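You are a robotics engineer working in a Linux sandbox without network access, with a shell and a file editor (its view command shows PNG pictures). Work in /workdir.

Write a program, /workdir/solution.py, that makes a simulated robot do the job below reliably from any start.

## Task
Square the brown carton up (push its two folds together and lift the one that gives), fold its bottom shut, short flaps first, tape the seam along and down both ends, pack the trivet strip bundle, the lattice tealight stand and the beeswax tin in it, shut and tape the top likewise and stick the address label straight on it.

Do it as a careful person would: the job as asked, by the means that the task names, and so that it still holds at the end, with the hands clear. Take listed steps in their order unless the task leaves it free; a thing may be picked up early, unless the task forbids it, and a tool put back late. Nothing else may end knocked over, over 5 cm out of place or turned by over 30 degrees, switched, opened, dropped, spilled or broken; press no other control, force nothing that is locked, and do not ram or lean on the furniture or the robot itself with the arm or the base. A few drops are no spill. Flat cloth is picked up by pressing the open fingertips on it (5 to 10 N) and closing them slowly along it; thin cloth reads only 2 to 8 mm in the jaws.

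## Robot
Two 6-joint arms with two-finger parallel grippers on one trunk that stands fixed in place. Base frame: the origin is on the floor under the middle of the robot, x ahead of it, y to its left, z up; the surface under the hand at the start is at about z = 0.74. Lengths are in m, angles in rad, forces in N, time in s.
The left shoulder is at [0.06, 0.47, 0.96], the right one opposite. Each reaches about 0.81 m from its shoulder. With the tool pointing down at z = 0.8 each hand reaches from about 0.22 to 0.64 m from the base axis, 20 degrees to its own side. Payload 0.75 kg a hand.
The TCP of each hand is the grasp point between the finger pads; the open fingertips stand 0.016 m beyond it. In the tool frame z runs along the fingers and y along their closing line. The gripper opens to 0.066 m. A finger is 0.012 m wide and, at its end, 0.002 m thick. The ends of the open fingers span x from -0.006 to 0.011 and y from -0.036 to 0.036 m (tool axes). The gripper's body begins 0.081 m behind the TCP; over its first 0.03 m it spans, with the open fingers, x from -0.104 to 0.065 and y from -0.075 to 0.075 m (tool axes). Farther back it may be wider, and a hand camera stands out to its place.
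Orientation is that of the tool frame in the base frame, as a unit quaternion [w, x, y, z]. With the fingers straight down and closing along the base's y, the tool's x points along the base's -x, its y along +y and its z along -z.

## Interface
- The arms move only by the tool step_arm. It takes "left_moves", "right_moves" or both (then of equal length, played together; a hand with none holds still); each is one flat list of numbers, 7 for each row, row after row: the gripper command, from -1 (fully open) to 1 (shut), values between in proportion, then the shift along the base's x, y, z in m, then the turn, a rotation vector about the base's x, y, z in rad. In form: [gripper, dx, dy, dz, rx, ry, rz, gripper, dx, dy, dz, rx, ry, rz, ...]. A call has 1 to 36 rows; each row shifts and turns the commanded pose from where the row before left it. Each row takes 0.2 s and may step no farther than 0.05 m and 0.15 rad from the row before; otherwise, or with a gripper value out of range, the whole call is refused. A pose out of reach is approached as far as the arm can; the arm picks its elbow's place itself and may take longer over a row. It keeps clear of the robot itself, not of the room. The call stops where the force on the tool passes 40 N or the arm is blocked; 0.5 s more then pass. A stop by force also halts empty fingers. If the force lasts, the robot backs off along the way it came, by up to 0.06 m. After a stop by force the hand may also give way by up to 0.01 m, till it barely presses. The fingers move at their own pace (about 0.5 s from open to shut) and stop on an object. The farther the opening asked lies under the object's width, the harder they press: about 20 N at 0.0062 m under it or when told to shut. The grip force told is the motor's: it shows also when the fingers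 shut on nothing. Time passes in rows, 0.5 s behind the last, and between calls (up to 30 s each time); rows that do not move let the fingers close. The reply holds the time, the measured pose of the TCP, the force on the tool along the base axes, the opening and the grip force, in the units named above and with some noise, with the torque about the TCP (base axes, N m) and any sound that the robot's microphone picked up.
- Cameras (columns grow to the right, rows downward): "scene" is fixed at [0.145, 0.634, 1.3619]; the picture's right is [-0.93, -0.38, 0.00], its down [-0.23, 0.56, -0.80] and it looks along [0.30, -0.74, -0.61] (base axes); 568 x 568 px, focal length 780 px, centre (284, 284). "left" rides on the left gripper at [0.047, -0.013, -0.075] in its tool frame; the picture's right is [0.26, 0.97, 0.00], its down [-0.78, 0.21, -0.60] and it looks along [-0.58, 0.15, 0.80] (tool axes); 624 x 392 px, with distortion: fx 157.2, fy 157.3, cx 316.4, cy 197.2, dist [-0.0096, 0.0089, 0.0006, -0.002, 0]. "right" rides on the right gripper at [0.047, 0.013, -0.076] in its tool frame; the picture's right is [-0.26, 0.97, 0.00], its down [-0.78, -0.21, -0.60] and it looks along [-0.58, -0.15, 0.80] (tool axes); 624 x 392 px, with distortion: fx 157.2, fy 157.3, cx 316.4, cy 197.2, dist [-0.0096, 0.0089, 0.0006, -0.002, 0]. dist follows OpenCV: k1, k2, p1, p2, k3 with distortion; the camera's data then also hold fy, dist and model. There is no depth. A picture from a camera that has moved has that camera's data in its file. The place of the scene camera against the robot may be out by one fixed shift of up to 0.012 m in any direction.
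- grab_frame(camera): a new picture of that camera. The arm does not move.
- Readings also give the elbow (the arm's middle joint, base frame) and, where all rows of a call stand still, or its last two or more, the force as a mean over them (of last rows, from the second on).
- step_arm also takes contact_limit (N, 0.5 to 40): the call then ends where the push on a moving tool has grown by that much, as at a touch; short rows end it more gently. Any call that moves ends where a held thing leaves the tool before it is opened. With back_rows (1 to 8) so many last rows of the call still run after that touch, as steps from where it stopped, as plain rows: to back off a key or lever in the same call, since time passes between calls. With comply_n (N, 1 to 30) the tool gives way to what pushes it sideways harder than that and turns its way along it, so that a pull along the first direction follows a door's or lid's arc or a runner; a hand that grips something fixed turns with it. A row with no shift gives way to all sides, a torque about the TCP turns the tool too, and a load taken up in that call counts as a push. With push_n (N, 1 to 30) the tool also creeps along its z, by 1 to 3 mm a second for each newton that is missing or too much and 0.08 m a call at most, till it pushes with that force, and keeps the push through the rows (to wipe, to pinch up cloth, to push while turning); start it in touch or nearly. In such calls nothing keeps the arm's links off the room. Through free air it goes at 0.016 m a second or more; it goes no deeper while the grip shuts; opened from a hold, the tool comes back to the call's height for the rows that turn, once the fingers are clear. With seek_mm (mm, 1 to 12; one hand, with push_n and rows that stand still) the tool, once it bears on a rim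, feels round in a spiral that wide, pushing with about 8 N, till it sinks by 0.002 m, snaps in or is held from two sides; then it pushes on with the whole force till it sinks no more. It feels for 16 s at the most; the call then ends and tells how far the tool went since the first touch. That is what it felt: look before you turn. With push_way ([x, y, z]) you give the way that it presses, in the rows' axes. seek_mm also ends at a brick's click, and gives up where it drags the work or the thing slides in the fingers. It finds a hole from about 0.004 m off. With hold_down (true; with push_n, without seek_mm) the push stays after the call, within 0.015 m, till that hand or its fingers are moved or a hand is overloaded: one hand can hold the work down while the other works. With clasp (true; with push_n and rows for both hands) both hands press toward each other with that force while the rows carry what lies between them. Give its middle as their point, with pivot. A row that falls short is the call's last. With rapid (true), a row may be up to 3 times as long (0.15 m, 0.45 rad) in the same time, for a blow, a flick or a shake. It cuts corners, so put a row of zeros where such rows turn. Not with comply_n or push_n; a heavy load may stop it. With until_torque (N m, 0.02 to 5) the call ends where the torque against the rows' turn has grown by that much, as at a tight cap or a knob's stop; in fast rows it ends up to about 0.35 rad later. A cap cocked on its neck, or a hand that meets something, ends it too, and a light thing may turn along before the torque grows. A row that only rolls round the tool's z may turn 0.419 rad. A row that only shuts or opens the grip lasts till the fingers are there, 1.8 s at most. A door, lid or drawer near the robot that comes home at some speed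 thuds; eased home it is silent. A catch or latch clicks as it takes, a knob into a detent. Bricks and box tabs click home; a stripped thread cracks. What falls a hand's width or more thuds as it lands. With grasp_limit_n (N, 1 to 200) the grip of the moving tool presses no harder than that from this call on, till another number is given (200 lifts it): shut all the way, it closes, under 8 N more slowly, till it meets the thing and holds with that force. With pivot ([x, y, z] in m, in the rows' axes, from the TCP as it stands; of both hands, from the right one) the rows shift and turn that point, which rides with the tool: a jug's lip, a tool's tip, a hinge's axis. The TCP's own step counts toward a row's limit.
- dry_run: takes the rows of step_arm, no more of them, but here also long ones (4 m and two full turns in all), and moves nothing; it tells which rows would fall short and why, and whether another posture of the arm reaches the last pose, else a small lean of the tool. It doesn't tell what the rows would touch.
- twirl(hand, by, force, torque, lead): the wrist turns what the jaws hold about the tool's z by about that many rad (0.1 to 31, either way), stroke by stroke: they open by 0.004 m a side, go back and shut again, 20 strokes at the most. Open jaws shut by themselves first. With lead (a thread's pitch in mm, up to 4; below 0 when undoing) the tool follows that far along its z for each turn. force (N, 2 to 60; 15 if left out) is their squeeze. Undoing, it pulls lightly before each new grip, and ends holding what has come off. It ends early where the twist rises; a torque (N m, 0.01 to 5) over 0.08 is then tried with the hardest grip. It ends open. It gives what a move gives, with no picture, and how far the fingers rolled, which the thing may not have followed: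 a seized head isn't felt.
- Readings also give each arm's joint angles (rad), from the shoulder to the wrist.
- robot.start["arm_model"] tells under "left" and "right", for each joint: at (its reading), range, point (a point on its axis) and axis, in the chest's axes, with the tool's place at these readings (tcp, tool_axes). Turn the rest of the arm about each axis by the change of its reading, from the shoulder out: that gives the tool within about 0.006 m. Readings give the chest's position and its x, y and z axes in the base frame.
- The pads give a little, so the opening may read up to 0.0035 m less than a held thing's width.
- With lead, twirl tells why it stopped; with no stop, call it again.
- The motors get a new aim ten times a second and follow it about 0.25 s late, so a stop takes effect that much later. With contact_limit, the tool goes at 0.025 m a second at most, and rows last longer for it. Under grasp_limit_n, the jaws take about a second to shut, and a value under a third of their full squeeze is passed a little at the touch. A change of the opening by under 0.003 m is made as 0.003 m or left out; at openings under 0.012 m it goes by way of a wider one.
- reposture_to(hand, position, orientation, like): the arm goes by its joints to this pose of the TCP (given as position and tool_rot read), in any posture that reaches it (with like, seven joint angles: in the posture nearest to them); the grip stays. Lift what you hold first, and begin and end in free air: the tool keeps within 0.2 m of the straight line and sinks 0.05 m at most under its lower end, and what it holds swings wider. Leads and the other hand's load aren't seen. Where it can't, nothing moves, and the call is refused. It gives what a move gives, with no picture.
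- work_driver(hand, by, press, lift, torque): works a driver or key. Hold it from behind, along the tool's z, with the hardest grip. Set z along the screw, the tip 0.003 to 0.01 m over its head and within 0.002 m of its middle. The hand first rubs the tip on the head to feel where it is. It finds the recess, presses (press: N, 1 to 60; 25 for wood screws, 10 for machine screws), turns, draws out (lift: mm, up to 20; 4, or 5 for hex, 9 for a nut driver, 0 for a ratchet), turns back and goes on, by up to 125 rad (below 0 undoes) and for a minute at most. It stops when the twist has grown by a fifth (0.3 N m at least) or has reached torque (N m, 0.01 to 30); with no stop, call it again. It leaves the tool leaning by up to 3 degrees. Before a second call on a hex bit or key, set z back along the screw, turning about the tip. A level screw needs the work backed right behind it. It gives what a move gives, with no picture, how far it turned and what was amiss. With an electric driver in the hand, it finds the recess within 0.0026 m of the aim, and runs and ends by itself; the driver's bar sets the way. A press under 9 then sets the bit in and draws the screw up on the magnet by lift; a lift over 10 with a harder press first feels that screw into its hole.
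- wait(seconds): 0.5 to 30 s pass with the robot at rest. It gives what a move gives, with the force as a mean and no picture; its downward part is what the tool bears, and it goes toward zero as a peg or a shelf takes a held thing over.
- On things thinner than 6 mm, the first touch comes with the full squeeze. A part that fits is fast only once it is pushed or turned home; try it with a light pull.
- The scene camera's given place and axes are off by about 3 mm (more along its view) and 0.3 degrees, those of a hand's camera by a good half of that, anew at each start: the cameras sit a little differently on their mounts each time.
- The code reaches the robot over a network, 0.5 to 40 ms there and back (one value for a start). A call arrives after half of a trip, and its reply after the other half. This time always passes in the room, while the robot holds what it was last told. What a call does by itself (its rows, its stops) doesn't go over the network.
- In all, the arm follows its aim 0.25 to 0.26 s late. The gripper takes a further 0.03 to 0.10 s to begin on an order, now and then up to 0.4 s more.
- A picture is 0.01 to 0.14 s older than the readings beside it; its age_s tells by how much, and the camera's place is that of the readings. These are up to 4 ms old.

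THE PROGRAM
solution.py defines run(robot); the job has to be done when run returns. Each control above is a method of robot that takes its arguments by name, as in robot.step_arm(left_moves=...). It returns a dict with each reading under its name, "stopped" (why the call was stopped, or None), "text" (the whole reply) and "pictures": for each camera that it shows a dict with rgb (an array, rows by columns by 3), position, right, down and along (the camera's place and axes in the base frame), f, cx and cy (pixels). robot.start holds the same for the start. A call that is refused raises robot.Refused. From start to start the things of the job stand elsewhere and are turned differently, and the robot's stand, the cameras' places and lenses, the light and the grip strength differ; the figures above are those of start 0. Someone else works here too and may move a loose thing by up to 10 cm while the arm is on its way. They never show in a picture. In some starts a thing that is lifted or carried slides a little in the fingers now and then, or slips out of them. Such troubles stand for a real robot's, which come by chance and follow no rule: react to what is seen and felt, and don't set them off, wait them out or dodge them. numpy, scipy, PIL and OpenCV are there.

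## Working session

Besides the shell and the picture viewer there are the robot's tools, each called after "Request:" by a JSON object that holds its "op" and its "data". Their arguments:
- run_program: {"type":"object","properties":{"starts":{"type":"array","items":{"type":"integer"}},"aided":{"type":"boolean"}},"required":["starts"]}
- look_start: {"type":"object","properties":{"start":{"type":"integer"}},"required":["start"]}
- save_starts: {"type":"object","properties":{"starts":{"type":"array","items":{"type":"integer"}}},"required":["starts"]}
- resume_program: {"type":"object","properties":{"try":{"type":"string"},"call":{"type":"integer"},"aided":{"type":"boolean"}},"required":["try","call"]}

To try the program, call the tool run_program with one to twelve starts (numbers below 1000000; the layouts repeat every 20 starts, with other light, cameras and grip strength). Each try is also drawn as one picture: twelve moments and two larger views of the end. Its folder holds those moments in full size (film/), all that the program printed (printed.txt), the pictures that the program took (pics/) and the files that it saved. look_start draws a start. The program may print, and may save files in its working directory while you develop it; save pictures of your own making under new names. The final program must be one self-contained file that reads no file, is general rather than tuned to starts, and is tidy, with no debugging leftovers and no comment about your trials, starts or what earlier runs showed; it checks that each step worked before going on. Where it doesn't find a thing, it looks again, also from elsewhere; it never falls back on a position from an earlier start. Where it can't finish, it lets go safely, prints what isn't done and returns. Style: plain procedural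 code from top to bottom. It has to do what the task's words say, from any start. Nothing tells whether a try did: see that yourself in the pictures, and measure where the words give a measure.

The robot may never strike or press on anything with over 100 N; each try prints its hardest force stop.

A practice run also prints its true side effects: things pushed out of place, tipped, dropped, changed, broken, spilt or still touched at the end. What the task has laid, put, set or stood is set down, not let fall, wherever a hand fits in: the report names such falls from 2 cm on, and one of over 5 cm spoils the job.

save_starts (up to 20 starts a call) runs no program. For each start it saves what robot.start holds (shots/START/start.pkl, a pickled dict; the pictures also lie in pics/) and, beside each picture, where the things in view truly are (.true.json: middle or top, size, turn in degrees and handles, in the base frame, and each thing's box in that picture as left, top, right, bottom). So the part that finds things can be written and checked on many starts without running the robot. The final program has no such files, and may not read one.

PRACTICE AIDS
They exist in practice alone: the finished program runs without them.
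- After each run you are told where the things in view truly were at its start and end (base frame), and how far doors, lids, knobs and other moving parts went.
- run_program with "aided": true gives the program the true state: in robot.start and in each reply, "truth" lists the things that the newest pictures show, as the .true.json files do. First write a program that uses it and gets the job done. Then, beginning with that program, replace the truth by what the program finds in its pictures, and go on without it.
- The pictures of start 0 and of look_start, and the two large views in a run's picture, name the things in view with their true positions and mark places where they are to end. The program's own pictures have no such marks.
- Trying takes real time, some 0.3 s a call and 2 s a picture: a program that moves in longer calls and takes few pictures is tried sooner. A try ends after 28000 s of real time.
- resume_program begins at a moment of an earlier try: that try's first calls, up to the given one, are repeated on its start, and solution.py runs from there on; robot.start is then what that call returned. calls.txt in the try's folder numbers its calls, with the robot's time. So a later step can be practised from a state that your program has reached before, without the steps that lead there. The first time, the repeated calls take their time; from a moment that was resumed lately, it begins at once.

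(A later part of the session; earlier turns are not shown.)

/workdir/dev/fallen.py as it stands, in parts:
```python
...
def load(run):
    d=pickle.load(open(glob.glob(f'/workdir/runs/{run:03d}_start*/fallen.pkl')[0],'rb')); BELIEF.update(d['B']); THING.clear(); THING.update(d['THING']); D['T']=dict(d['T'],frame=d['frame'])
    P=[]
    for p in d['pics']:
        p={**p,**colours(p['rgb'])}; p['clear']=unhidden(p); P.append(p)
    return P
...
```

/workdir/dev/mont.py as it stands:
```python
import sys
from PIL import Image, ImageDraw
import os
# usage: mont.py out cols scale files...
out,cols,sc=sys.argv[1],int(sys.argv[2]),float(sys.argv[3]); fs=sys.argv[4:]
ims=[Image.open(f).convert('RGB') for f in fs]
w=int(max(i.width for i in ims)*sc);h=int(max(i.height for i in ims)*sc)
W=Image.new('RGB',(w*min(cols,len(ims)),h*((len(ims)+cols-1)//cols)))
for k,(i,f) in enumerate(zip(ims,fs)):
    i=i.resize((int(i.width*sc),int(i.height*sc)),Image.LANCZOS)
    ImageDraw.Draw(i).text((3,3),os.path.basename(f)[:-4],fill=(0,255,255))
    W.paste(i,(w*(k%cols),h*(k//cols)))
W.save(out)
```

View /tmp/m.png

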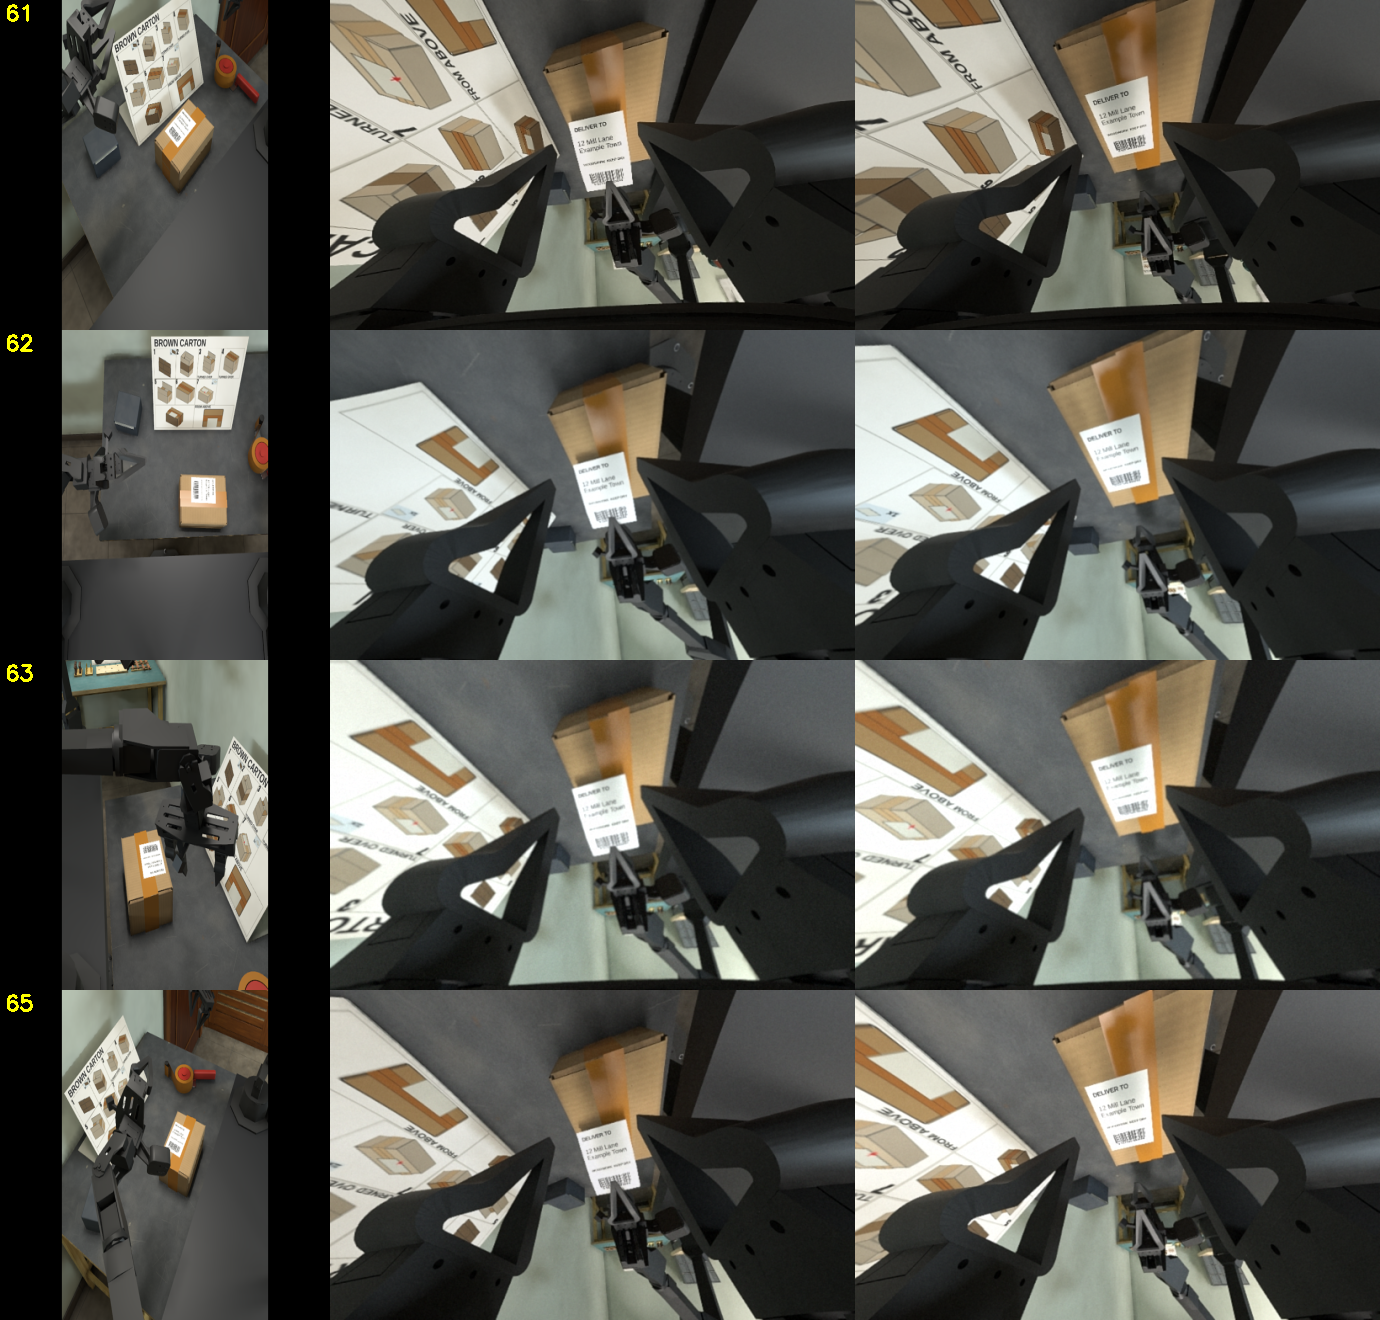

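Request:
{"op": "run_program", "data": {"starts": [66,67,68,69,70,71]}}

```text
start 66: the program ran to its end; ended at 1872 s after 935 calls; force stops 0; side effects: none; picture: runs/117_start66/film.png
truly, at the start (base frame, m): brown carton middle [0.382, -0.192, 0.742], turned -68.0 degrees; trivet strip bundle middle [0.341, 0.129, 0.749], turned 110.0 degrees; brown carton inside top [0.34, -0.209, 0.813], turned -68.0 degrees; lattice tealight stand middle [0.515, -0.025, 0.76], turned 95.0 degrees; beeswax tin middle [0.338, 0.01, 0.75], turned 103.0 degrees; address label middle [0.494, 0.191, 0.815], turned -90.0 degrees; brown carton left bottom flap middle [0.292, -0.19, 0.748], turned to 0.0 degrees (shut 90.0, open 0.0); brown carton left wall middle [0.369, -0.16, 0.748], turned to 2.0 degrees (shut 90.0, open 0.0); brown carton front bottom flap middle [0.302, -0.224, 0.742], turned to 0.0 degrees (shut 90.0, open 0.0); label feeder middle [0.52, 0.191, 0.777], turned -90.0 degrees; brown carton back bottom flap middle [0.353, -0.354, 0.751], turned to 0.0 degrees (shut 90.0, open 0.0); brown carton back wall middle [0.433, -0.322, 0.751], turned to 178.0 degrees (shut 90.0, open 0.0); brown carton left top flap middle [0.446, -0.129, 0.748], turned to 0.0 degrees (shut 90.0, open 0.0); brown carton front top flap middle [0.462, -0.161, 0.742], turned to 0.0 degrees (shut 90.0, open 0.0); brown carton back top flap middle [0.514, -0.291, 0.751], turned to 0.0 degrees (shut 90.0, open 0.0); red tape gun middle [0.476, -0.491, 0.769], turned 13.0 degrees
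truly, at the end (base frame, m): brown carton middle [0.381, -0.172, 0.792], turned -88.0 degrees; address label middle [0.335, -0.176, 0.845], turned -178.0 degrees; red tape gun middle [0.486, -0.491, 0.769], turned 15.0 degrees; brown carton right top flap middle [0.312, -0.247, 0.839], turned to 90.0 degrees (shut 90.0, open 0.0); brown carton right wall middle [0.314, -0.283, 0.792], turned to 89.2 degrees (shut 90.0, open 0.0); brown carton front top flap middle [0.345, -0.173, 0.843], turned to 90.3 degrees (shut 90.0, open 0.0); brown carton back top flap middle [0.273, -0.178, 0.843], turned to 90.3 degrees (shut 90.0, open 0.0); brown carton back wall middle [0.238, -0.18, 0.792], turned to 90.8 degrees (shut 90.0, open 0.0); brown carton left top flap middle [0.307, -0.105, 0.839], turned to 90.0 degrees (shut 90.0, open 0.0)
truly, parts that move: brown carton left bottom flap turns from 90 (shut) to 0 (open) degrees: 0 at the start, 0 to 139.6 on the way, 89.7 at the end; brown carton left wall turns from 90 (shut) to 0 (open) degrees: 2 at the start, 2 to 135 on the way, 89.2 at the end; brown carton front bottom flap turns from 90 (shut) to 0 (open) degrees: 0 at the start, 0 to 90.4 on the way, 90 at the end; brown carton back bottom flap turns from 90 (shut) to 0 (open) degrees: 0 at the start, 0 to 90.4 on the way, 90 at the end; brown carton back wall turns from 90 (shut) to 0 (open) degrees: 178 at the start, 45 to 178 on the way, 90.8 at the end; brown carton left top flap turns from 90 (shut) to 0 (open) degrees: 0 at the start, 0 to 139.6 on the way, 90 at the end; brown carton front top flap turns from 90 (shut) to 0 (open) degrees: 0 at the start, -100.7 to 90.4 on the way, 90.3 at the end; brown carton back top flap turns from 90 (shut) to 0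 (open) degrees: 0 at the start, -92 to 90.4 on the way, 90.3 at the end
Trying again, as a move was cut short (stopped in row 5 (right hand): the held thing left the tool; the commanded pose is now the measured one).
Trying again, as the right hand cannot reach [ 0.34 -0.45  1.21].
Trying again, as the right hand cannot reach [ 0.34 -0.45  1.21].

start 67: the program ran to its end; ended at 1727 s after 901 calls; force stops 0; side effects: none; picture: runs/117_start67/film.png
truly, at the start (base frame, m): brown carton middle [0.418, -0.23, 0.742], turned -76.0 degrees; trivet strip bundle middle [0.403, -0.016, 0.749], turned -155.0 degrees; brown carton inside top [0.374, -0.241, 0.813], turned -76.0 degrees; lattice tealight stand middle [0.612, -0.034, 0.76], turned -63.0 degrees; beeswax tin middle [0.298, 0.088, 0.75], turned -9.0 degrees; address label middle [0.449, 0.116, 0.815], turned -91.0 degrees; brown carton left wall middle [0.409, -0.196, 0.748], turned to 2.0 degrees (shut 90.0, open 0.0); brown carton back wall middle [0.451, -0.366, 0.751], turned to 178.0 degrees (shut 90.0, open 0.0); brown carton front top flap middle [0.502, -0.21, 0.742], turned to 0.0 degrees (shut 90.0, open 0.0); brown carton left top flap middle [0.49, -0.177, 0.748], turned to 0.0 degrees (shut 90.0, open 0.0); brown carton front bottom flap middle [0.334, -0.251, 0.742], turned to 0.0 degrees (shut 90.0, open 0.0); brown carton left bottom flap middle [0.329, -0.216, 0.748], turned to 0.0 degrees (shut 90.0, open 0.0); brown carton back top flap middle [0.535, -0.346, 0.751], turned to 0.0 degrees (shut 90.0, open 0.0); brown carton back bottom flap middle [0.367, -0.387, 0.751], turned to 0.0 degrees (shut 90.0, open 0.0); brown carton right wall middle [0.459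, -0.401, 0.744], turned to 2.0 degrees (shut 90.0, open 0.0); label feeder middle [0.475, 0.115, 0.777], turned -91.0 degrees
truly, at the end (base frame, m): brown carton middle [0.4, -0.183, 0.792], turned -91.0 degrees; address label middle [0.354, -0.182, 0.845], turned 178.0 degrees; brown carton right top flap middle [0.325, -0.254, 0.839], turned to 90.0 degrees (shut 90.0, open 0.0); brown carton right wall middle [0.325, -0.289, 0.792], turned to 89.0 degrees (shut 90.0, open 0.0); red tape gun middle [0.47, -0.634, 0.769], turned 7.0 degrees; brown carton front top flap middle [0.364, -0.182, 0.843], turned to 90.3 degrees (shut 90.0, open 0.0); brown carton back top flap middle [0.291, -0.183, 0.843], turned to 90.3 degrees (shut 90.0, open 0.0); brown carton back wall middle [0.256, -0.182, 0.792], turned to 91.0 degrees (shut 90.0, open 0.0); brown carton left top flap middle [0.33, -0.111, 0.839], turned to 90.0 degrees (shut 90.0, open 0.0)
truly, parts that move: brown carton left wall turns from 90 (shut) to 0 (open) degrees: 2 at the start, 2 to 135 on the way, 89 at the end; brown carton back wall turns from 90 (shut) to 0 (open) degrees: 178 at the start, 45 to 178 on the way, 91 at the end; brown carton front top flap turns from 90 (shut) to 0 (open) degrees: 0 at the start, -102.8 to 90.4 on the way, 90.3 at the end; brown carton left top flap turns from 90 (shut) to 0 (open) degrees: 0 at the start, 0 to 140.2 on the way, 90 at the end; brown carton front bottom flap turns from 90 (shut) to 0 (open) degrees: 0 at the start, -1.2 to 90.5 on the way, 90 at the end; brown carton left bottom flap turns from 90 (shut) to 0 (open) degrees: 0 at the start, 0 to 140.2 on the way, 89.7 at the end; brown carton back top flap turns from 90 (shut) to 0 (open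) degrees: 0 at the start, -89.4 to 90.4 on the way, 90.3 at the end; brown carton back bottom flap turns from 90 (shut) to 0 (open) degrees: 0 at the start, 0 to 90.6 on the way, 90 at the end

start 68: the program ran to its end; ended at 1085 s after 559 calls; force stops 0; side effects: none; picture: runs/117_start68/film.png
truly, at the start (base frame, m): brown carton middle [0.298, -0.205, 0.742], turned -87.0 degrees; trivet strip bundle middle [0.428, 0.003, 0.749], turned 106.0 degrees; brown carton inside top [0.253, -0.208, 0.813], turned -87.0 degrees; lattice tealight stand middle [0.494, -0.18, 0.76], turned 123.0 degrees; beeswax tin middle [0.302, 0.051, 0.75], turned -141.0 degrees; address label middle [0.527, 0.112, 0.815], turned -86.0 degrees; brown carton back wall middle [0.306, -0.345, 0.751], turned to 178.0 degrees (shut 90.0, open 0.0); brown carton back top flap middle [0.392, -0.34, 0.751], turned to 0.0 degrees (shut 90.0, open 0.0); brown carton right wall middle [0.308, -0.38, 0.744], turned to 2.0 degrees (shut 90.0, open 0.0); brown carton right top flap middle [0.39, -0.375, 0.744], turned to -0.0 degrees (shut 90.0, open 0.0); brown carton back bottom flap middle [0.22, -0.35, 0.751], turned to 0.0 degrees (shut 90.0, open 0.0); brown carton right bottom flap middle [0.226, -0.385, 0.744], turned to -0.0 degrees (shut 90.0, open 0.0); brown carton front top flap middle [0.384, -0.2, 0.742], turned to 0.0 degrees (shut 90.0, open 0.0); brown carton left wall middle [0.296, -0.17, 0.748], turned to 2.0 degrees (shut 90.0, open 0.0); brown carton left top flap middle [0.378, -0.165, 0.748], turned to 0.0 degrees (shut 90.0, open 0.0); brown carton front bottom flap middle [0.212, -0.21, 0.742], turned to 0.0 degrees (shut 90.0,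 open 0.0)
truly, at the end (base frame, m): brown carton middle [0.396, -0.175, 0.792], turned -92.0 degrees; trivet strip bundle middle [0.451, 0.049, 0.749], turned 104.0 degrees; brown carton inside top [0.324, -0.173, 0.748], turned -92.0 degrees; lattice tealight stand middle [0.291, -0.216, 0.767], turned 89.0 degrees; beeswax tin middle [0.291, -0.13, 0.757], turned 36.0 degrees; address label middle [0.527, 0.112, 0.815], turned -86.0 degrees; brown carton right top flap middle [0.32, -0.281, 0.875], turned to 0.0 degrees (shut 90.0, open 0.0); brown carton left top flap middle [0.328, -0.068, 0.875], turned to -0.0 degrees (shut 90.0, open 0.0); brown carton right wall middle [0.32, -0.281, 0.792], turned to 88.4 degrees (shut 90.0, open 0.0); brown carton front top flap middle [0.426, -0.176, 0.862], turned to -58.7 degrees (shut 90.0, open 0.0); brown carton back top flap middle [0.223, -0.173, 0.864], turned to -53.3 degrees (shut 90.0, open 0.0); brown carton left wall middle [0.328, -0.068, 0.792], turned to 88.4 degrees (shut 90.0, open 0.0); brown carton right bottom flap middle [0.32, -0.246, 0.746], turned to 89.8 degrees (shut 90.0, open 0.0); brown carton back wall middle [0.252, -0.174, 0.792], turned to 91.6 degrees (shut 90.0, open 0.0); label feeder middle [0.553, 0.114, 0.777], turned -86.0 degrees; brown carton front bottom flap middle [0.36, -0.174, 0.742], turned to 90.2 degrees (shut 90.0, open 0.0)
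truly, parts that move: brown carton back wall turns from 90 (shut) to 0 (open) degrees: 178 at the start, 45 to 178 on the way, 91.6 at the end; brown carton back top flap turns from 90 (shut) to 0 (open) degrees: 0 at the start, -90.5 to 2.2 on the way, -53.3 at the end; brown carton right wall turns from 90 (shut) to 0 (open) degrees: 2 at the start, 2 to 135 on the way, 88.4 at the end; brown carton right top flap turns from 90 (shut) to 0 (open) degrees: -0 at the start, -0 to -0 on the way, 0 at the end; brown carton back bottom flap turns from 90 (shut) to 0 (open) degrees: 0 at the start, 0 to 90.5 on the way, 90.2 at the end; brown carton right bottom flap turns from 90 (shut) to 0 (open) degrees: -0 at the start, -0 to 140.3 on the way, 89.8 at the end; brown carton front top flap turns from 90 (shut) to 0 (open) degrees: 0 at the start, -99.2 to 1.8 on the way, -58.7 at the end; brown carton left wall turns from 90 (shut) to 0 (open) degrees: 2 at the start, 2 to 135 on the way, 88.4 at the end
Trying again, as the trivet cannot be brought into the carton.
Trying again, as the trivet cannot be brought into the carton.
Trying again, as the trivet cannot be brought into the carton.
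Trying again, as the trivet cannot be brought into the carton.
Stopped, as the trivet cannot be brought into the carton. Not done: pack the goods, fold the top shut, tape the top, stick the label on.

start 69: the program ran to its end; ended at 1503 s after 745 calls; force stops 0; side effects: none; picture: runs/117_start69/film.png
truly, at the start (base frame, m): brown carton middle [0.385, -0.15, 0.742], turned -90.0 degrees; trivet strip bundle middle [0.339, 0.181, 0.749], turned 65.0 degrees; brown carton inside top [0.34, -0.15, 0.813], turned -90.0 degrees; lattice tealight stand middle [0.52, 0.0, 0.76], turned -12.0 degrees; beeswax tin middle [0.32, 0.062, 0.75], turned -178.0 degrees; address label middle [0.49, 0.15, 0.815], turned -90.0 degrees; brown carton back wall middle [0.385, -0.29, 0.751], turned to 178.0 degrees (shut 90.0, open 0.0); brown carton back bottom flap middle [0.299, -0.29, 0.751], turned to 0.0 degrees (shut 90.0, open 0.0); brown carton left wall middle [0.385, -0.115, 0.748], turned to 2.0 degrees (shut 90.0, open 0.0); brown carton front bottom flap middle [0.299, -0.15, 0.742], turned to 0.0 degrees (shut 90.0, open 0.0); brown carton left bottom flap middle [0.303, -0.115, 0.748], turned to 0.0 degrees (shut 90.0, open 0.0); brown carton right wall middle [0.385, -0.325, 0.744], turned to 2.0 degrees (shut 90.0, open 0.0); brown carton back top flap middle [0.471, -0.29, 0.751], turned to 0.0 degrees (shut 90.0, open 0.0); brown carton right bottom flap middle [0.303, -0.325, 0.744], turned to -0.0 degrees (shut 90.0, open 0.0); brown carton front top flap middle [0.471, -0.15, 0.742], turned to 0.0 degrees (shut 90.0, open 0.0); brown carton left top flap middle [0.467, -0.115, 0.748], turned to 0.0 degrees (shut 90.0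, open 0.0)
truly, at the end (base frame, m): brown carton middle [0.397, -0.171, 0.792], turned -88.0 degrees; address label middle [0.35, -0.174, 0.845], turned -179.0 degrees; red tape gun middle [0.442, -0.554, 0.769], turned 9.0 degrees; brown carton right top flap middle [0.327, -0.246, 0.839], turned to 90.0 degrees (shut 90.0, open 0.0); brown carton right wall middle [0.329, -0.282, 0.792], turned to 89.1 degrees (shut 90.0, open 0.0); brown carton front top flap middle [0.361, -0.172, 0.843], turned to 90.3 degrees (shut 90.0, open 0.0); brown carton back top flap middle [0.289, -0.177, 0.843], turned to 90.3 degrees (shut 90.0, open 0.0); brown carton back wall middle [0.253, -0.179, 0.792], turned to 90.9 degrees (shut 90.0, open 0.0); brown carton left top flap middle [0.322, -0.104, 0.839], turned to 90.0 degrees (shut 90.0, open 0.0); leaflet middle [0.704, -0.22, 0.873], turned -90.0 degrees
truly, parts that move: brown carton back wall turns from 90 (shut) to 0 (open) degrees: 178 at the start, 45 to 178 on the way, 90.9 at the end; brown carton back bottom flap turns from 90 (shut) to 0 (open) degrees: 0 at the start, 0 to 90.4 on the way, 90 at the end; brown carton left wall turns from 90 (shut) to 0 (open) degrees: 2 at the start, 2 to 135 on the way, 89.1 at the end; brown carton front bottom flap turns from 90 (shut) to 0 (open) degrees: 0 at the start, -0.9 to 90.4 on the way, 90 at the end; brown carton left bottom flap turns from 90 (shut) to 0 (open) degrees: 0 at the start, 0 to 139.9 on the way, 89.7 at the end; brown carton right wall turns from 90 (shut) to 0 (open) degrees: 2 at the start, 2 to 135 on the way, 89.1 at the end; brown carton back top flap turns from 90 (shut) to 0 (open) degrees: 0 at the start, -90.2 to 90.3 on the way, 90.3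 at the end; brown carton right bottom flap turns from 90 (shut) to 0 (open) degrees: -0 at the start, -0 to 139.9 on the way, 89.7 at the end
Trying again, as the right hand cannot reach [ 0.34 -0.45  1.21].

start 70: the program ran to its end; ended at 3136 s after 1861 calls; force stops 0; side effects: none; picture: runs/117_start70/film.png
truly, at the start (base frame, m): brown carton middle [0.418, -0.13, 0.742], turned 89.0 degrees; trivet strip bundle middle [0.376, 0.225, 0.749], turned -73.0 degrees; brown carton inside top [0.462, -0.131, 0.813], turned 89.0 degrees; lattice tealight stand middle [0.257, 0.16, 0.76], turned -104.0 degrees; beeswax tin middle [0.263, 0.266, 0.75], turned 165.0 degrees; address label middle [0.49, 0.25, 0.815], turned -90.0 degrees; label feeder middle [0.516, 0.25, 0.777], turned -90.0 degrees; brown carton left top flap middle [0.335, -0.164, 0.748], turned to 0.0 degrees (shut 90.0, open 0.0); brown carton front top flap middle [0.331, -0.129, 0.742], turned to 0.0 degrees (shut 90.0, open 0.0); brown carton left wall middle [0.417, -0.165, 0.748], turned to 2.0 degrees (shut 90.0, open 0.0); brown carton back top flap middle [0.334, 0.011, 0.751], turned to 0.0 degrees (shut 90.0, open 0.0); brown carton back wall middle [0.42, 0.01, 0.751], turned to 178.0 degrees (shut 90.0, open 0.0); brown carton right top flap middle [0.338, 0.046, 0.744], turned to -0.0 degrees (shut 90.0, open 0.0); brown carton left bottom flap middle [0.5, -0.167, 0.748], turned to 0.0 degrees (shut 90.0, open 0.0); brown carton right wall middle [0.42, 0.045, 0.744], turned to 2.0 degrees (shut 90.0, open 0.0); brown carton front bottom flap middle [0.504, -0.131, 0.742], turned to 0.0 degrees (shut 90.0, open 0.0)
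truly, at the end (base frame, m): brown carton middle [0.255, -0.2, 0.792], turned 84.0 degrees; address label middle [0.49, 0.25, 0.815], turned -90.0 degrees; red tape gun middle [0.419, -0.458, 0.769], turned 12.0 degrees; brown carton left top flap middle [0.318, -0.277, 0.839], turned to 90.0 degrees (shut 90.0, open 0.0); brown carton left wall middle [0.315, -0.313, 0.792], turned to 88.9 degrees (shut 90.0, open 0.0); brown carton back top flap middle [0.362, -0.209, 0.843], turned to 90.3 degrees (shut 90.0, open 0.0); brown carton right top flap middle [0.334, -0.136, 0.839], turned to 90.0 degrees (shut 90.0, open 0.0); brown carton right wall middle [0.338, -0.1, 0.792], turned to 88.9 degrees (shut 90.0, open 0.0); brown carton back wall middle [0.398, -0.213, 0.792], turned to 91.1 degrees (shut 90.0, open 0.0); brown carton front top flap middle [0.29, -0.204, 0.843], turned to 90.3 degrees (shut 90.0, open 0.0); label feeder middle [0.516, 0.25, 0.777], turned -90.0 degrees
truly, parts that move: brown carton left top flap turns from 90 (shut) to 0 (open) degrees: 0 at the start, 0 to 135.9 on the way, 90 at the end; brown carton front top flap turns from 90 (shut) to 0 (open) degrees: 0 at the start, -91.7 to 90.4 on the way, 90.3 at the end; brown carton left wall turns from 90 (shut) to 0 (open) degrees: 2 at the start, 2 to 135 on the way, 88.9 at the end; brown carton back top flap turns from 90 (shut) to 0 (open) degrees: 0 at the start, -102.3 to 90.4 on the way, 90.3 at the end; brown carton back wall turns from 90 (shut) to 0 (open) degrees: 178 at the start, 45 to 178 on the way, 91.1 at the end; brown carton right top flap turns from 90 (shut) to 0 (open) degrees: -0 at the start, -0 to 140.3 on the way, 90 at the end; brown carton left bottom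 flap turns from 90 (shut) to 0 (open) degrees: 0 at the start, 0 to 140.2 on the way, 89.7 at the end; brown carton right wall turns from 90 (shut) to 0 (open) degrees: 2 at the start, 2 to 135 on the way, 88.9 at the end
Trying again, as the tape would not stick.
Trying again, as the tape would not stick.
Trying again, as the tape would not stick.
Trying again, as the tape would not stick.
Trying again, as the tape would not stick.
Trying again, as the tape would not stick.
Trying again, as the tape would not stick.
Stopped, as the tape would not stick. Not done: tape the top, stick the label on.

start 71: the program ran to its end; ended at 1549 s after 788 calls; force stops 0; side effects: none; picture: runs/117_start71/film.png
truly, at the start (base frame, m): brown carton middle [0.345, -0.19, 0.742], turned -86.0 degrees; trivet strip bundle middle [0.393, 0.028, 0.749], turned -1.0 degrees; brown carton inside top [0.301, -0.193, 0.813], turned -86.0 degrees; lattice tealight stand middle [0.525, 0.011, 0.76], turned -13.0 degrees; beeswax tin middle [0.447, -0.048, 0.75], turned -91.0 degrees; address label middle [0.572, 0.135, 0.815], turned -100.0 degrees; brown carton back wall middle [0.354, -0.33, 0.751], turned to 178.0 degrees (shut 90.0, open 0.0); brown carton back top flap middle [0.441, -0.324, 0.751], turned to 0.0 degrees (shut 90.0, open 0.0); brown carton back bottom flap middle [0.268, -0.336, 0.751], turned to 0.0 degrees (shut 90.0, open 0.0); brown carton front top flap middle [0.431, -0.185, 0.742], turned to 0.0 degrees (shut 90.0, open 0.0); brown carton left wall middle [0.343, -0.155, 0.748], turned to 2.0 degrees (shut 90.0, open 0.0); brown carton left top flap middle [0.425, -0.15, 0.748], turned to 0.0 degrees (shut 90.0, open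 0.0); brown carton front bottom flap middle [0.259, -0.196, 0.742], turned to 0.0 degrees (shut 90.0, open 0.0); brown carton left bottom flap middle [0.26, -0.161, 0.748], turned to 0.0 degrees (shut 90.0, open 0.0); red tape gun middle [0.442, -0.574, 0.769], turned 7.0 degrees; leaflet middle [0.754, -0.325, 0.873], turned -90.0 degrees
truly, at the end (base frame, m): brown carton middle [0.399, -0.172, 0.792], turned -90.0 degrees; address label middle [0.349, -0.173, 0.845], turned 179.0 degrees; red tape gun middle [0.443, -0.575, 0.769], turned 9.0 degrees; brown carton right top flap middle [0.327, -0.244, 0.839], turned to 90.0 degrees (shut 90.0, open 0.0); brown carton right wall middle [0.327, -0.279, 0.792], turned to 89.6 degrees (shut 90.0, open 0.0); brown carton front top flap middle [0.363, -0.172, 0.843], turned to 90.3 degrees (shut 90.0, open 0.0); brown carton back top flap middle [0.291, -0.173, 0.843], turned to 90.3 degrees (shut 90.0, open 0.0); leaflet middle [0.754, -0.325, 0.873], turned -90.0 degrees; brown carton back wall middle [0.255, -0.173, 0.792], turned to 90.4 degrees (shut 90.0, open 0.0); brown carton left top flap middle [0.327, -0.101, 0.839], turned to 90.0 degrees (shut 90.0, open 0.0)
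truly, parts that move: brown carton back wall turns from 90 (shut) to 0 (open) degrees: 178 at the start, 45 to 178 on the way, 90.4 at the end; brown carton back top flap turns from 90 (shut) to 0 (open) degrees: 0 at the start, -88.1 to 90.4 on the way, 90.3 at the end; brown carton back bottom flap turns from 90 (shut) to 0 (open) degrees: 0 at the start, -1.5 to 90.5 on the way, 90 at the end; brown carton front top flap turns from 90 (shut) to 0 (open) degrees: 0 at the start, -102.6 to 90.4 on the way, 90.3 at the end; brown carton left wall turns from 90 (shut) to 0 (open) degrees: 2 at the start, 2 to 135 on the way, 89.6 at the end; brown carton left top flap turns from 90 (shut) to 0 (open) degrees: 0 at the start, 0 to 140.2 on the way, 90 at the end; brown carton front bottom flap turns from 90 (shut) to 0 (open) degrees: 0 at the start, -1.5 to 90.5 on the way, 90 at the end; brown carton left bottom flap turns from 90 (shut) to 0 (open) degrees: 0 at the start, 0 to 139.5 on the way, 89.7 at the end
```

```bash
cd /workdir; ls runs/117_start70/pics | grep png | tail -150 | tr '\n' ' ' | sed 's/.png//g; s/_right/r/g; s/_left/l/g'; echo; sed -n 1,149p dev/src/h_tape.py
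```

```text
190l 1911r 1915r 191r 1920r 198l 199r 203l 204r 225l 226r 234l 235r 238l 245l 248r 254r 258r 270r 275r 279r 284r 294l 295r 305l 306r 309l 310r 319l 320r 323l 328l 330r 337r 341r 354r 358r 364r 369r 383l 384r 398l 399r 404l 405r 417l 418r 425l 426r 432l 433r 436l 437r 460l 461r 467l 481r 488r 500l 517r 524r 538l 552r 558r 569l 570r 587l 588r 590l 591r 600l 601r 604l 605r 611l 612r 615l 616r 636l 637r 645l 646r 651l 656l 658r 665r 669r 680r 685r 689r 694r 697l 702l 705r 716r 722r 727r 732r 734l 740l 743r 756r 761r 765r 770r 779l 780r 789l 790r 794l 795r 801l 802r 806l 811l 813r 819r 823r 834r 838r 844r 849r 851l 856l 859r 870r 874r 878r 883r 885l 893l 896r 908r 912r 917r 922r 938l 939r 942l 948l 951r 959r 963r 974r 978r 983r 988r 990l 995l 998r 
# ---------------------------------------------------------------- taping
# The gun's x runs along its handle to its head and its y toward its roll. It is gripped from
# above as it lies, and swings down in the fingers as it is lifted. While it is held, GUN has
# its place in the tool's axes and how far it is turned there.

ROLLER, ROLLER_RADIUS = vec(0.235, -0.0335, 0), 0.012
GUN_BOXES = [(NIL, np.eye(3), vec(0.058, 0.0095, 0.0135)),
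             *[(vec(0.13, 0.028, 0), about(Z, a), vec(0.053, 0.0105, 0.024)) for a in np.arange(0, 180, 22.5)],
             (vec(0.155, 0.005, -0.027), np.eye(3), vec(0.085, 0.03, 0.002))]


def in_hand(state):
    return state[:3], rotation(state[3:]) @ np.column_stack([Z, Y, -X])


def measure_gun(first=False):
    """Fits the gun's handle and roll to a picture from the hand that holds it."""
    def model(y):
        return seen_from(as_boxes(moved(moved(GUN_BOXES, *in_hand(guess + y)), *pose("right"))), *camera_pose(picture))

    box, place, direction = edge_points(as_boxes(GUN_BOXES)[2], 0.003)
    edges = [column[(box == 0) | (box < 9) & (direction[:, 0] == 0)] for column in (box, place, direction)]
    picture = take("right")
    for widening, swung in ((1, 0), (2.5, 0), (2.5, -0.18), (2.5, 0.18), (4, 0))[first:]:
        guess = GUN["state"] + vec(0, 0, 0, 0, swung, 0)
        spread = vec(0.002 * widening, 0.001, 0.003 * widening, 0.06, 0.05 * widening, 0.015)
        fit = max((fit_edges(picture, picture["card"], edges, model, np.diag(spread ** 2)) for _ in range(5)),
                  key=lambda f: f["score"])
        if opening("right") > 0.015 and fit["share"] > 0.62:
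            GUN["state"] = guess + fit["y"]
            return
    raise RuntimeError("the tape gun is not in the hand as it should be")


def gun_arc(rise, head=0.244, length=0.252, lean=20):
    """The pose of the hand that holds the gun's handle while its head rests on the table."""
    place, way, upturned = THING["gun"][0], compass(THING["gun"][1]), LIE.get("gun") == "fallen gun"
    height = TABLE + 0.015 + (0.007 if upturned else 0.014) * cos(rise) + length * sin(rise)
    p = place + (head - length * cos(rise)) * way + height * Z
    lean = min(lean, 400 * (p[0] - 0.24))
    return p, frame(sin(lean) * way - cos(lean) * Z, way if upturned else -way)


def drawn_in(p):
    """A point nearer to the robot, from where the hanging gun gets past the leaflet."""
    return vec(min(p[0], 0.36), *p[1:])


def gun_lift(first_lean):
    return [gun_arc(rise, 0.244 - 0.0015 * rise, lean=np.interp(rise, (20, 70), (first_lean, 20)))
            for rise in range(0, 73, 4)]


def gun_lean(offset=NIL):
    """The room, and the lean of the hand, with which the handle is best gripped and lifted."""
    def room(lean):
        arc = [(p + offset, R) for p, R in gun_lift(lean)]
        return min(*(hand_room(*aim, boxes, hand_points(0.05)) for aim in arc[::2]), 0.2 * (arc[0][0][0] - 0.27),
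                   hand_room(*arc[0], head, hand_points(0.05)), 0.006, 0.1 * best_posture("right", arc)[0] + 0.006)

    boxes, head = obstacles("gun"), as_boxes(moved(body("gun", *THING["gun"])[1:], offset, np.eye(3)))
    return max(((room(lean), lean) for lean in (20, 0, 35, -20)), key=lambda rated: rated[0])


def take_gun():
    """Grips the handle and lifts it till the gun hangs."""
    room, lean = gun_lean()
    arc = gun_lift(lean)
    if room < -0.008:
        raise RuntimeError("the tape gun lies where it cannot be gripped")
    reach({"right": [(arc[0][0] + 0.1 * Z, arc[0][1], OPEN), *arc]})
    upturned = LIE.get("gun") == "fallen gun"
    GUN["state"] = vec(0.01, 0, 0.015, 0, 0.12, 0) if upturned else vec(-0.006, 0, 0.016, 0, -0.05, 0)
    if not refind("gun", [take("right")], "handle" if upturned else "gun", within=0.03):
        raise RuntimeError("the tape gun has been moved")
    arc = gun_lift(lean)
    go({"right": (arc[0][0] + 0.04 * Z, arc[0][1], 0.05)})
    settle("right", within=0.002)
    go({"right": arc[0]}, step=0.015)
    go({"right": (None, None, 0)}, still=3)
    play({"right": arc}, free=False)
    shift({"right": 0.07 * Z}, step=0.012, still=2)
    THING["gun"], LIE["gun"] = SITE["gun"], "gun"
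    measure_gun(first=True)


def put_gun():
    p, R = in_hand(GUN["state"])
    arc = [gun_arc(rise, 0.244, (p + R @ ROLLER)[2] + 0.01, 20 + rise / 6) for rise in range(76, -1, -4)]
    over = postures("right", drawn_in(arc[0][0]) + 0.04 * Z, arc[0][1])[int(ARM["right"]["q"][4] < 0)]
    swing({"right": [over]}, pace=0.1)
    go({"right": (arc[0][0] + 0.04 * Z,)}, step=0.02)
    go({"right": arc[0]}, step=0.01, free=False)
    play({"right": arc}, free=False)
    go({"right": (None, None, 0.05)}, still=2)
    GUN.clear()
    shift({"right": 0.1 * Z}, step=0.02)


def drag_gun():
    """Slides the gun, under fingertips that press on its roll, to where the handle can be gripped, if it can."""
    def clear(way):
        x, y, _ = start + way
        return 0.28 < x < 0.6 and y > SITE["gun"][0][1] - 0.08 and all(
            clearance(shape + t * way, boxes) > min(clearance(shape, boxes), 0.007) - 0.002 for t in shares(6))

    parts, boxes = body("gun", *THING["gun"]), obstacles("gun")
    start, shape = level(parts[1][0]) + (TABLE + 0.058) * Z, outline(parts)
    ways = list(filter(clear, (far * compass(angle) for far in (0.07, 0.13, 0.2) for angle in range(-90, 270, 20))))
    if not ways:
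        return False
    way = max(ways, key=lambda way: gun_lean(way)[0] + gun_lean(0.7 * way)[0]
              - 0.01 * np.linalg.norm(THING["gun"][0] + way - SITE["gun"][0]))
    plans = [(hand, [(*touching(start + t * way, -Z, compass(side), lean), 0.03) for t in np.linspace(0, 1, 16)])
             for hand in HANDS[::-1] for lean in (0, 20, -20) for side in range(0, 360, 30)]
    hand, aims = max(plans, key=lambda plan: min(
        0.01, 0.1 * best_posture(*plan)[0], *(hand_room(*aim[:2], boxes) for aim in plan[1][::5])))
    stand_back(OTHER[hand])
    reach({hand: [(*overhead(hand, *aims[0][:2]), OPEN)] + aims})
    go({hand: (aims[0][0] + 0.015 * Z, *aims[0][1:])})
    go({hand: (*aims[0], -4 * Z)}, step=0.006, free=False)
    play({hand: [(point + lag(hand) * Z, *rest, -10 * Z) for point, *rest in aims[:1] + aims]}, free=False)
    shift({hand: 0.01 * Z}, step=0.006, free=False)
    go({hand: (*overhead(hand, *aims[-1][:2]), OPEN)})
    go_home(hand)
    THING["gun"] = THING["gun"][0] + way, THING["gun"][1]
    return True


def lay_gun_flat():
    """Takes a gun that stands on its roll by the top of the roll and tips it onto its side near its place."""
    def tipped(lean, side, back=0.0):
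        R = frame(sin(lean) * Y - cos(lean) * Z, side * X)
        return edge + 0.025 * (cos(lean) * Y + sin(lean) * Z) - (0.099 + back) * R[:, 2], R

    def plan(side, turn):
        grip = place + (TABLE + 0.097) * Z, frame(-Z, side * compass(yaw))
        return carry_path(grip, tipped(0, side), 1.07, turn), [tipped(lean, side) for lean in range(4, 69, 4)]

    (place, yaw), edge = THING["gun"], vec(0.44, SITE["gun"][0][1] + 0.12, TABLE)
    side, turn = max(itertools.product((-1, 1), (-yaw % 360, -yaw % -360)),
                     key=lambda choice: best_posture("right", sum(plan(*choice), []))[0] - abs(choice[1]) / 2000)
    path, tipping = plan(side, turn)
    reach({"right": [(path[0][0] + 0.05 * Z - 0.02 * path[0][1][:, 0], path[0][1], OPEN), *path, *tipping]})
    merit, seen, _ = best_match("roll", [take("right")], (place, 0.03, 0.03), 0.002, [yaw])
    place = seen + (place - seen) @ compass(yaw) * compass(yaw)
    path, tipping = plan(side, turn)
    print('   roll',merit,place,hand_room(*path[1], obstacles("gun")))
    if merit < LOOKS["roll"][0]:
```

View /workdir/runs/117_start70/film.png

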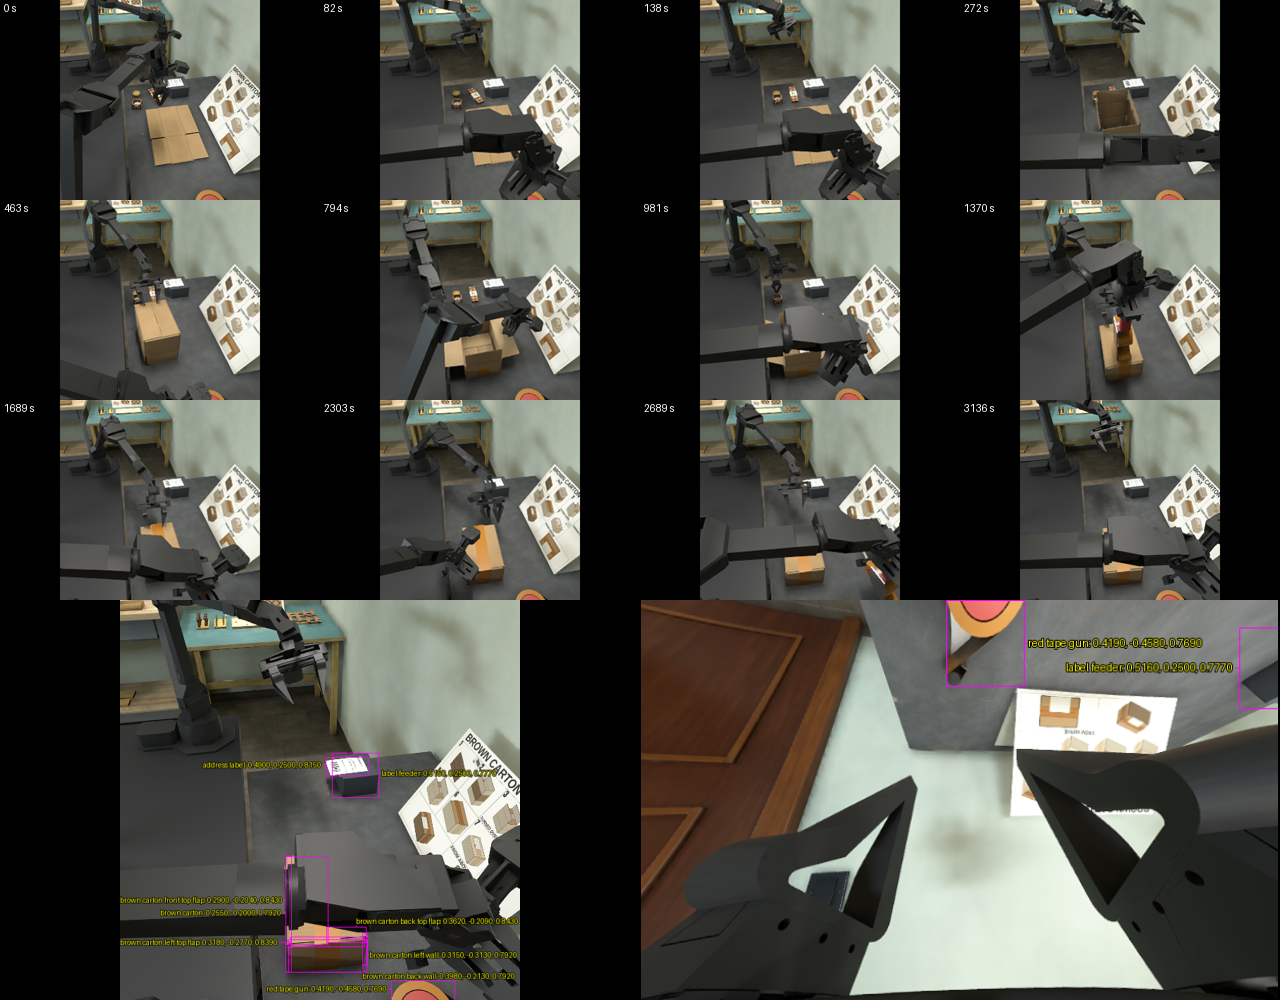

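```bash
cd /workdir && python3 dev/mont.py /tmp/m.png 3 0.72 runs/117_start70/pics/{284_right,369_right,694_right,732_right,849_right,988_right}.png
```

```text
(no output)
```

View /tmp/m.png

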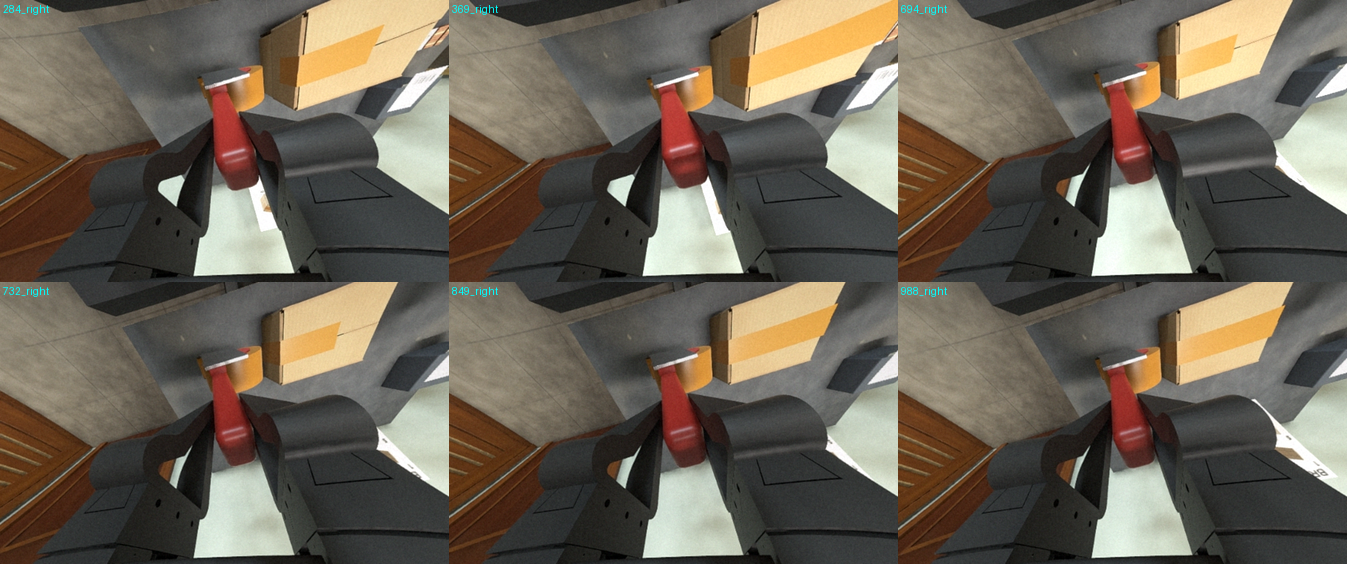

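```bash
cd /workdir && python3 - <<'E'
import cv2,numpy as np,json
o=[]
for n in ('284','369','694','988'):
    f=f'runs/117_start70/pics/{n}_right'; d=json.load(open(f+'.json')); print(n,np.round(d['position'],3),np.round(d['along'],2))
    im=cv2.imread(f+'.png'); c=im[10:160,350:500].astype('f4')+3; w=np.log(c[...,2]/c[...,0])
    a=cv2.resize(im[10:160,350:500],(330,330),interpolation=cv2.INTER_NEAREST); b=cv2.resize(cv2.applyColorMap(np.clip(w/1.8*255,0,255).astype('u1'),cv2.COLORMAP_JET),(330,330),interpolation=cv2.INTER_NEAREST)
    o.append(np.vstack([a,b]))
    if n in('284','694'):
        x=395 if n=='284' else 374
        print(' wall',np.round(np.log((im[50:140:5,x,2]+3.)/(im[50:140:5,x,0]+3.)),2)); print(' top',np.round(np.log((im[30:130:5,430,2]+3.)/(im[30:130:5,430,0]+3.)),2))
cv2.imwrite('/tmp/m.png',np.hstack(o))
E
```

```text
284 [ 0.291 -0.376  1.128] [ 0.56  0.09 -0.82]
 wall [0.56 0.61 0.61 0.61 0.62 0.6  0.97 1.16 1.2  1.19 1.07 1.17 1.1  1.01
 0.59 0.53 0.56 0.54]
 top [0.38 0.37 0.35 0.38 0.37 0.39 0.39 0.42 0.42 0.88 0.86 0.88 0.91 0.92
 0.85 0.9  0.88 0.6  0.39 0.42]
369 [ 0.29  -0.378  1.128] [ 0.54  0.07 -0.84]
694 [ 0.271 -0.432  1.125] [ 0.59  0.05 -0.8 ]
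 wall [0.64 0.61 0.57 0.6  0.52 0.54 1.09 1.07 1.1  1.04 1.   0.95 0.48 0.56
 0.52 0.56 0.42 0.02]
 top [0.4  0.43 0.44 0.43 0.43 0.4  0.41 0.84 0.88 0.87 0.87 0.85 0.83 0.84
 0.33 0.34 0.34 0.33 0.34 0.29]
988 [ 0.275 -0.453  1.125] [ 0.57  0.04 -0.82]
```

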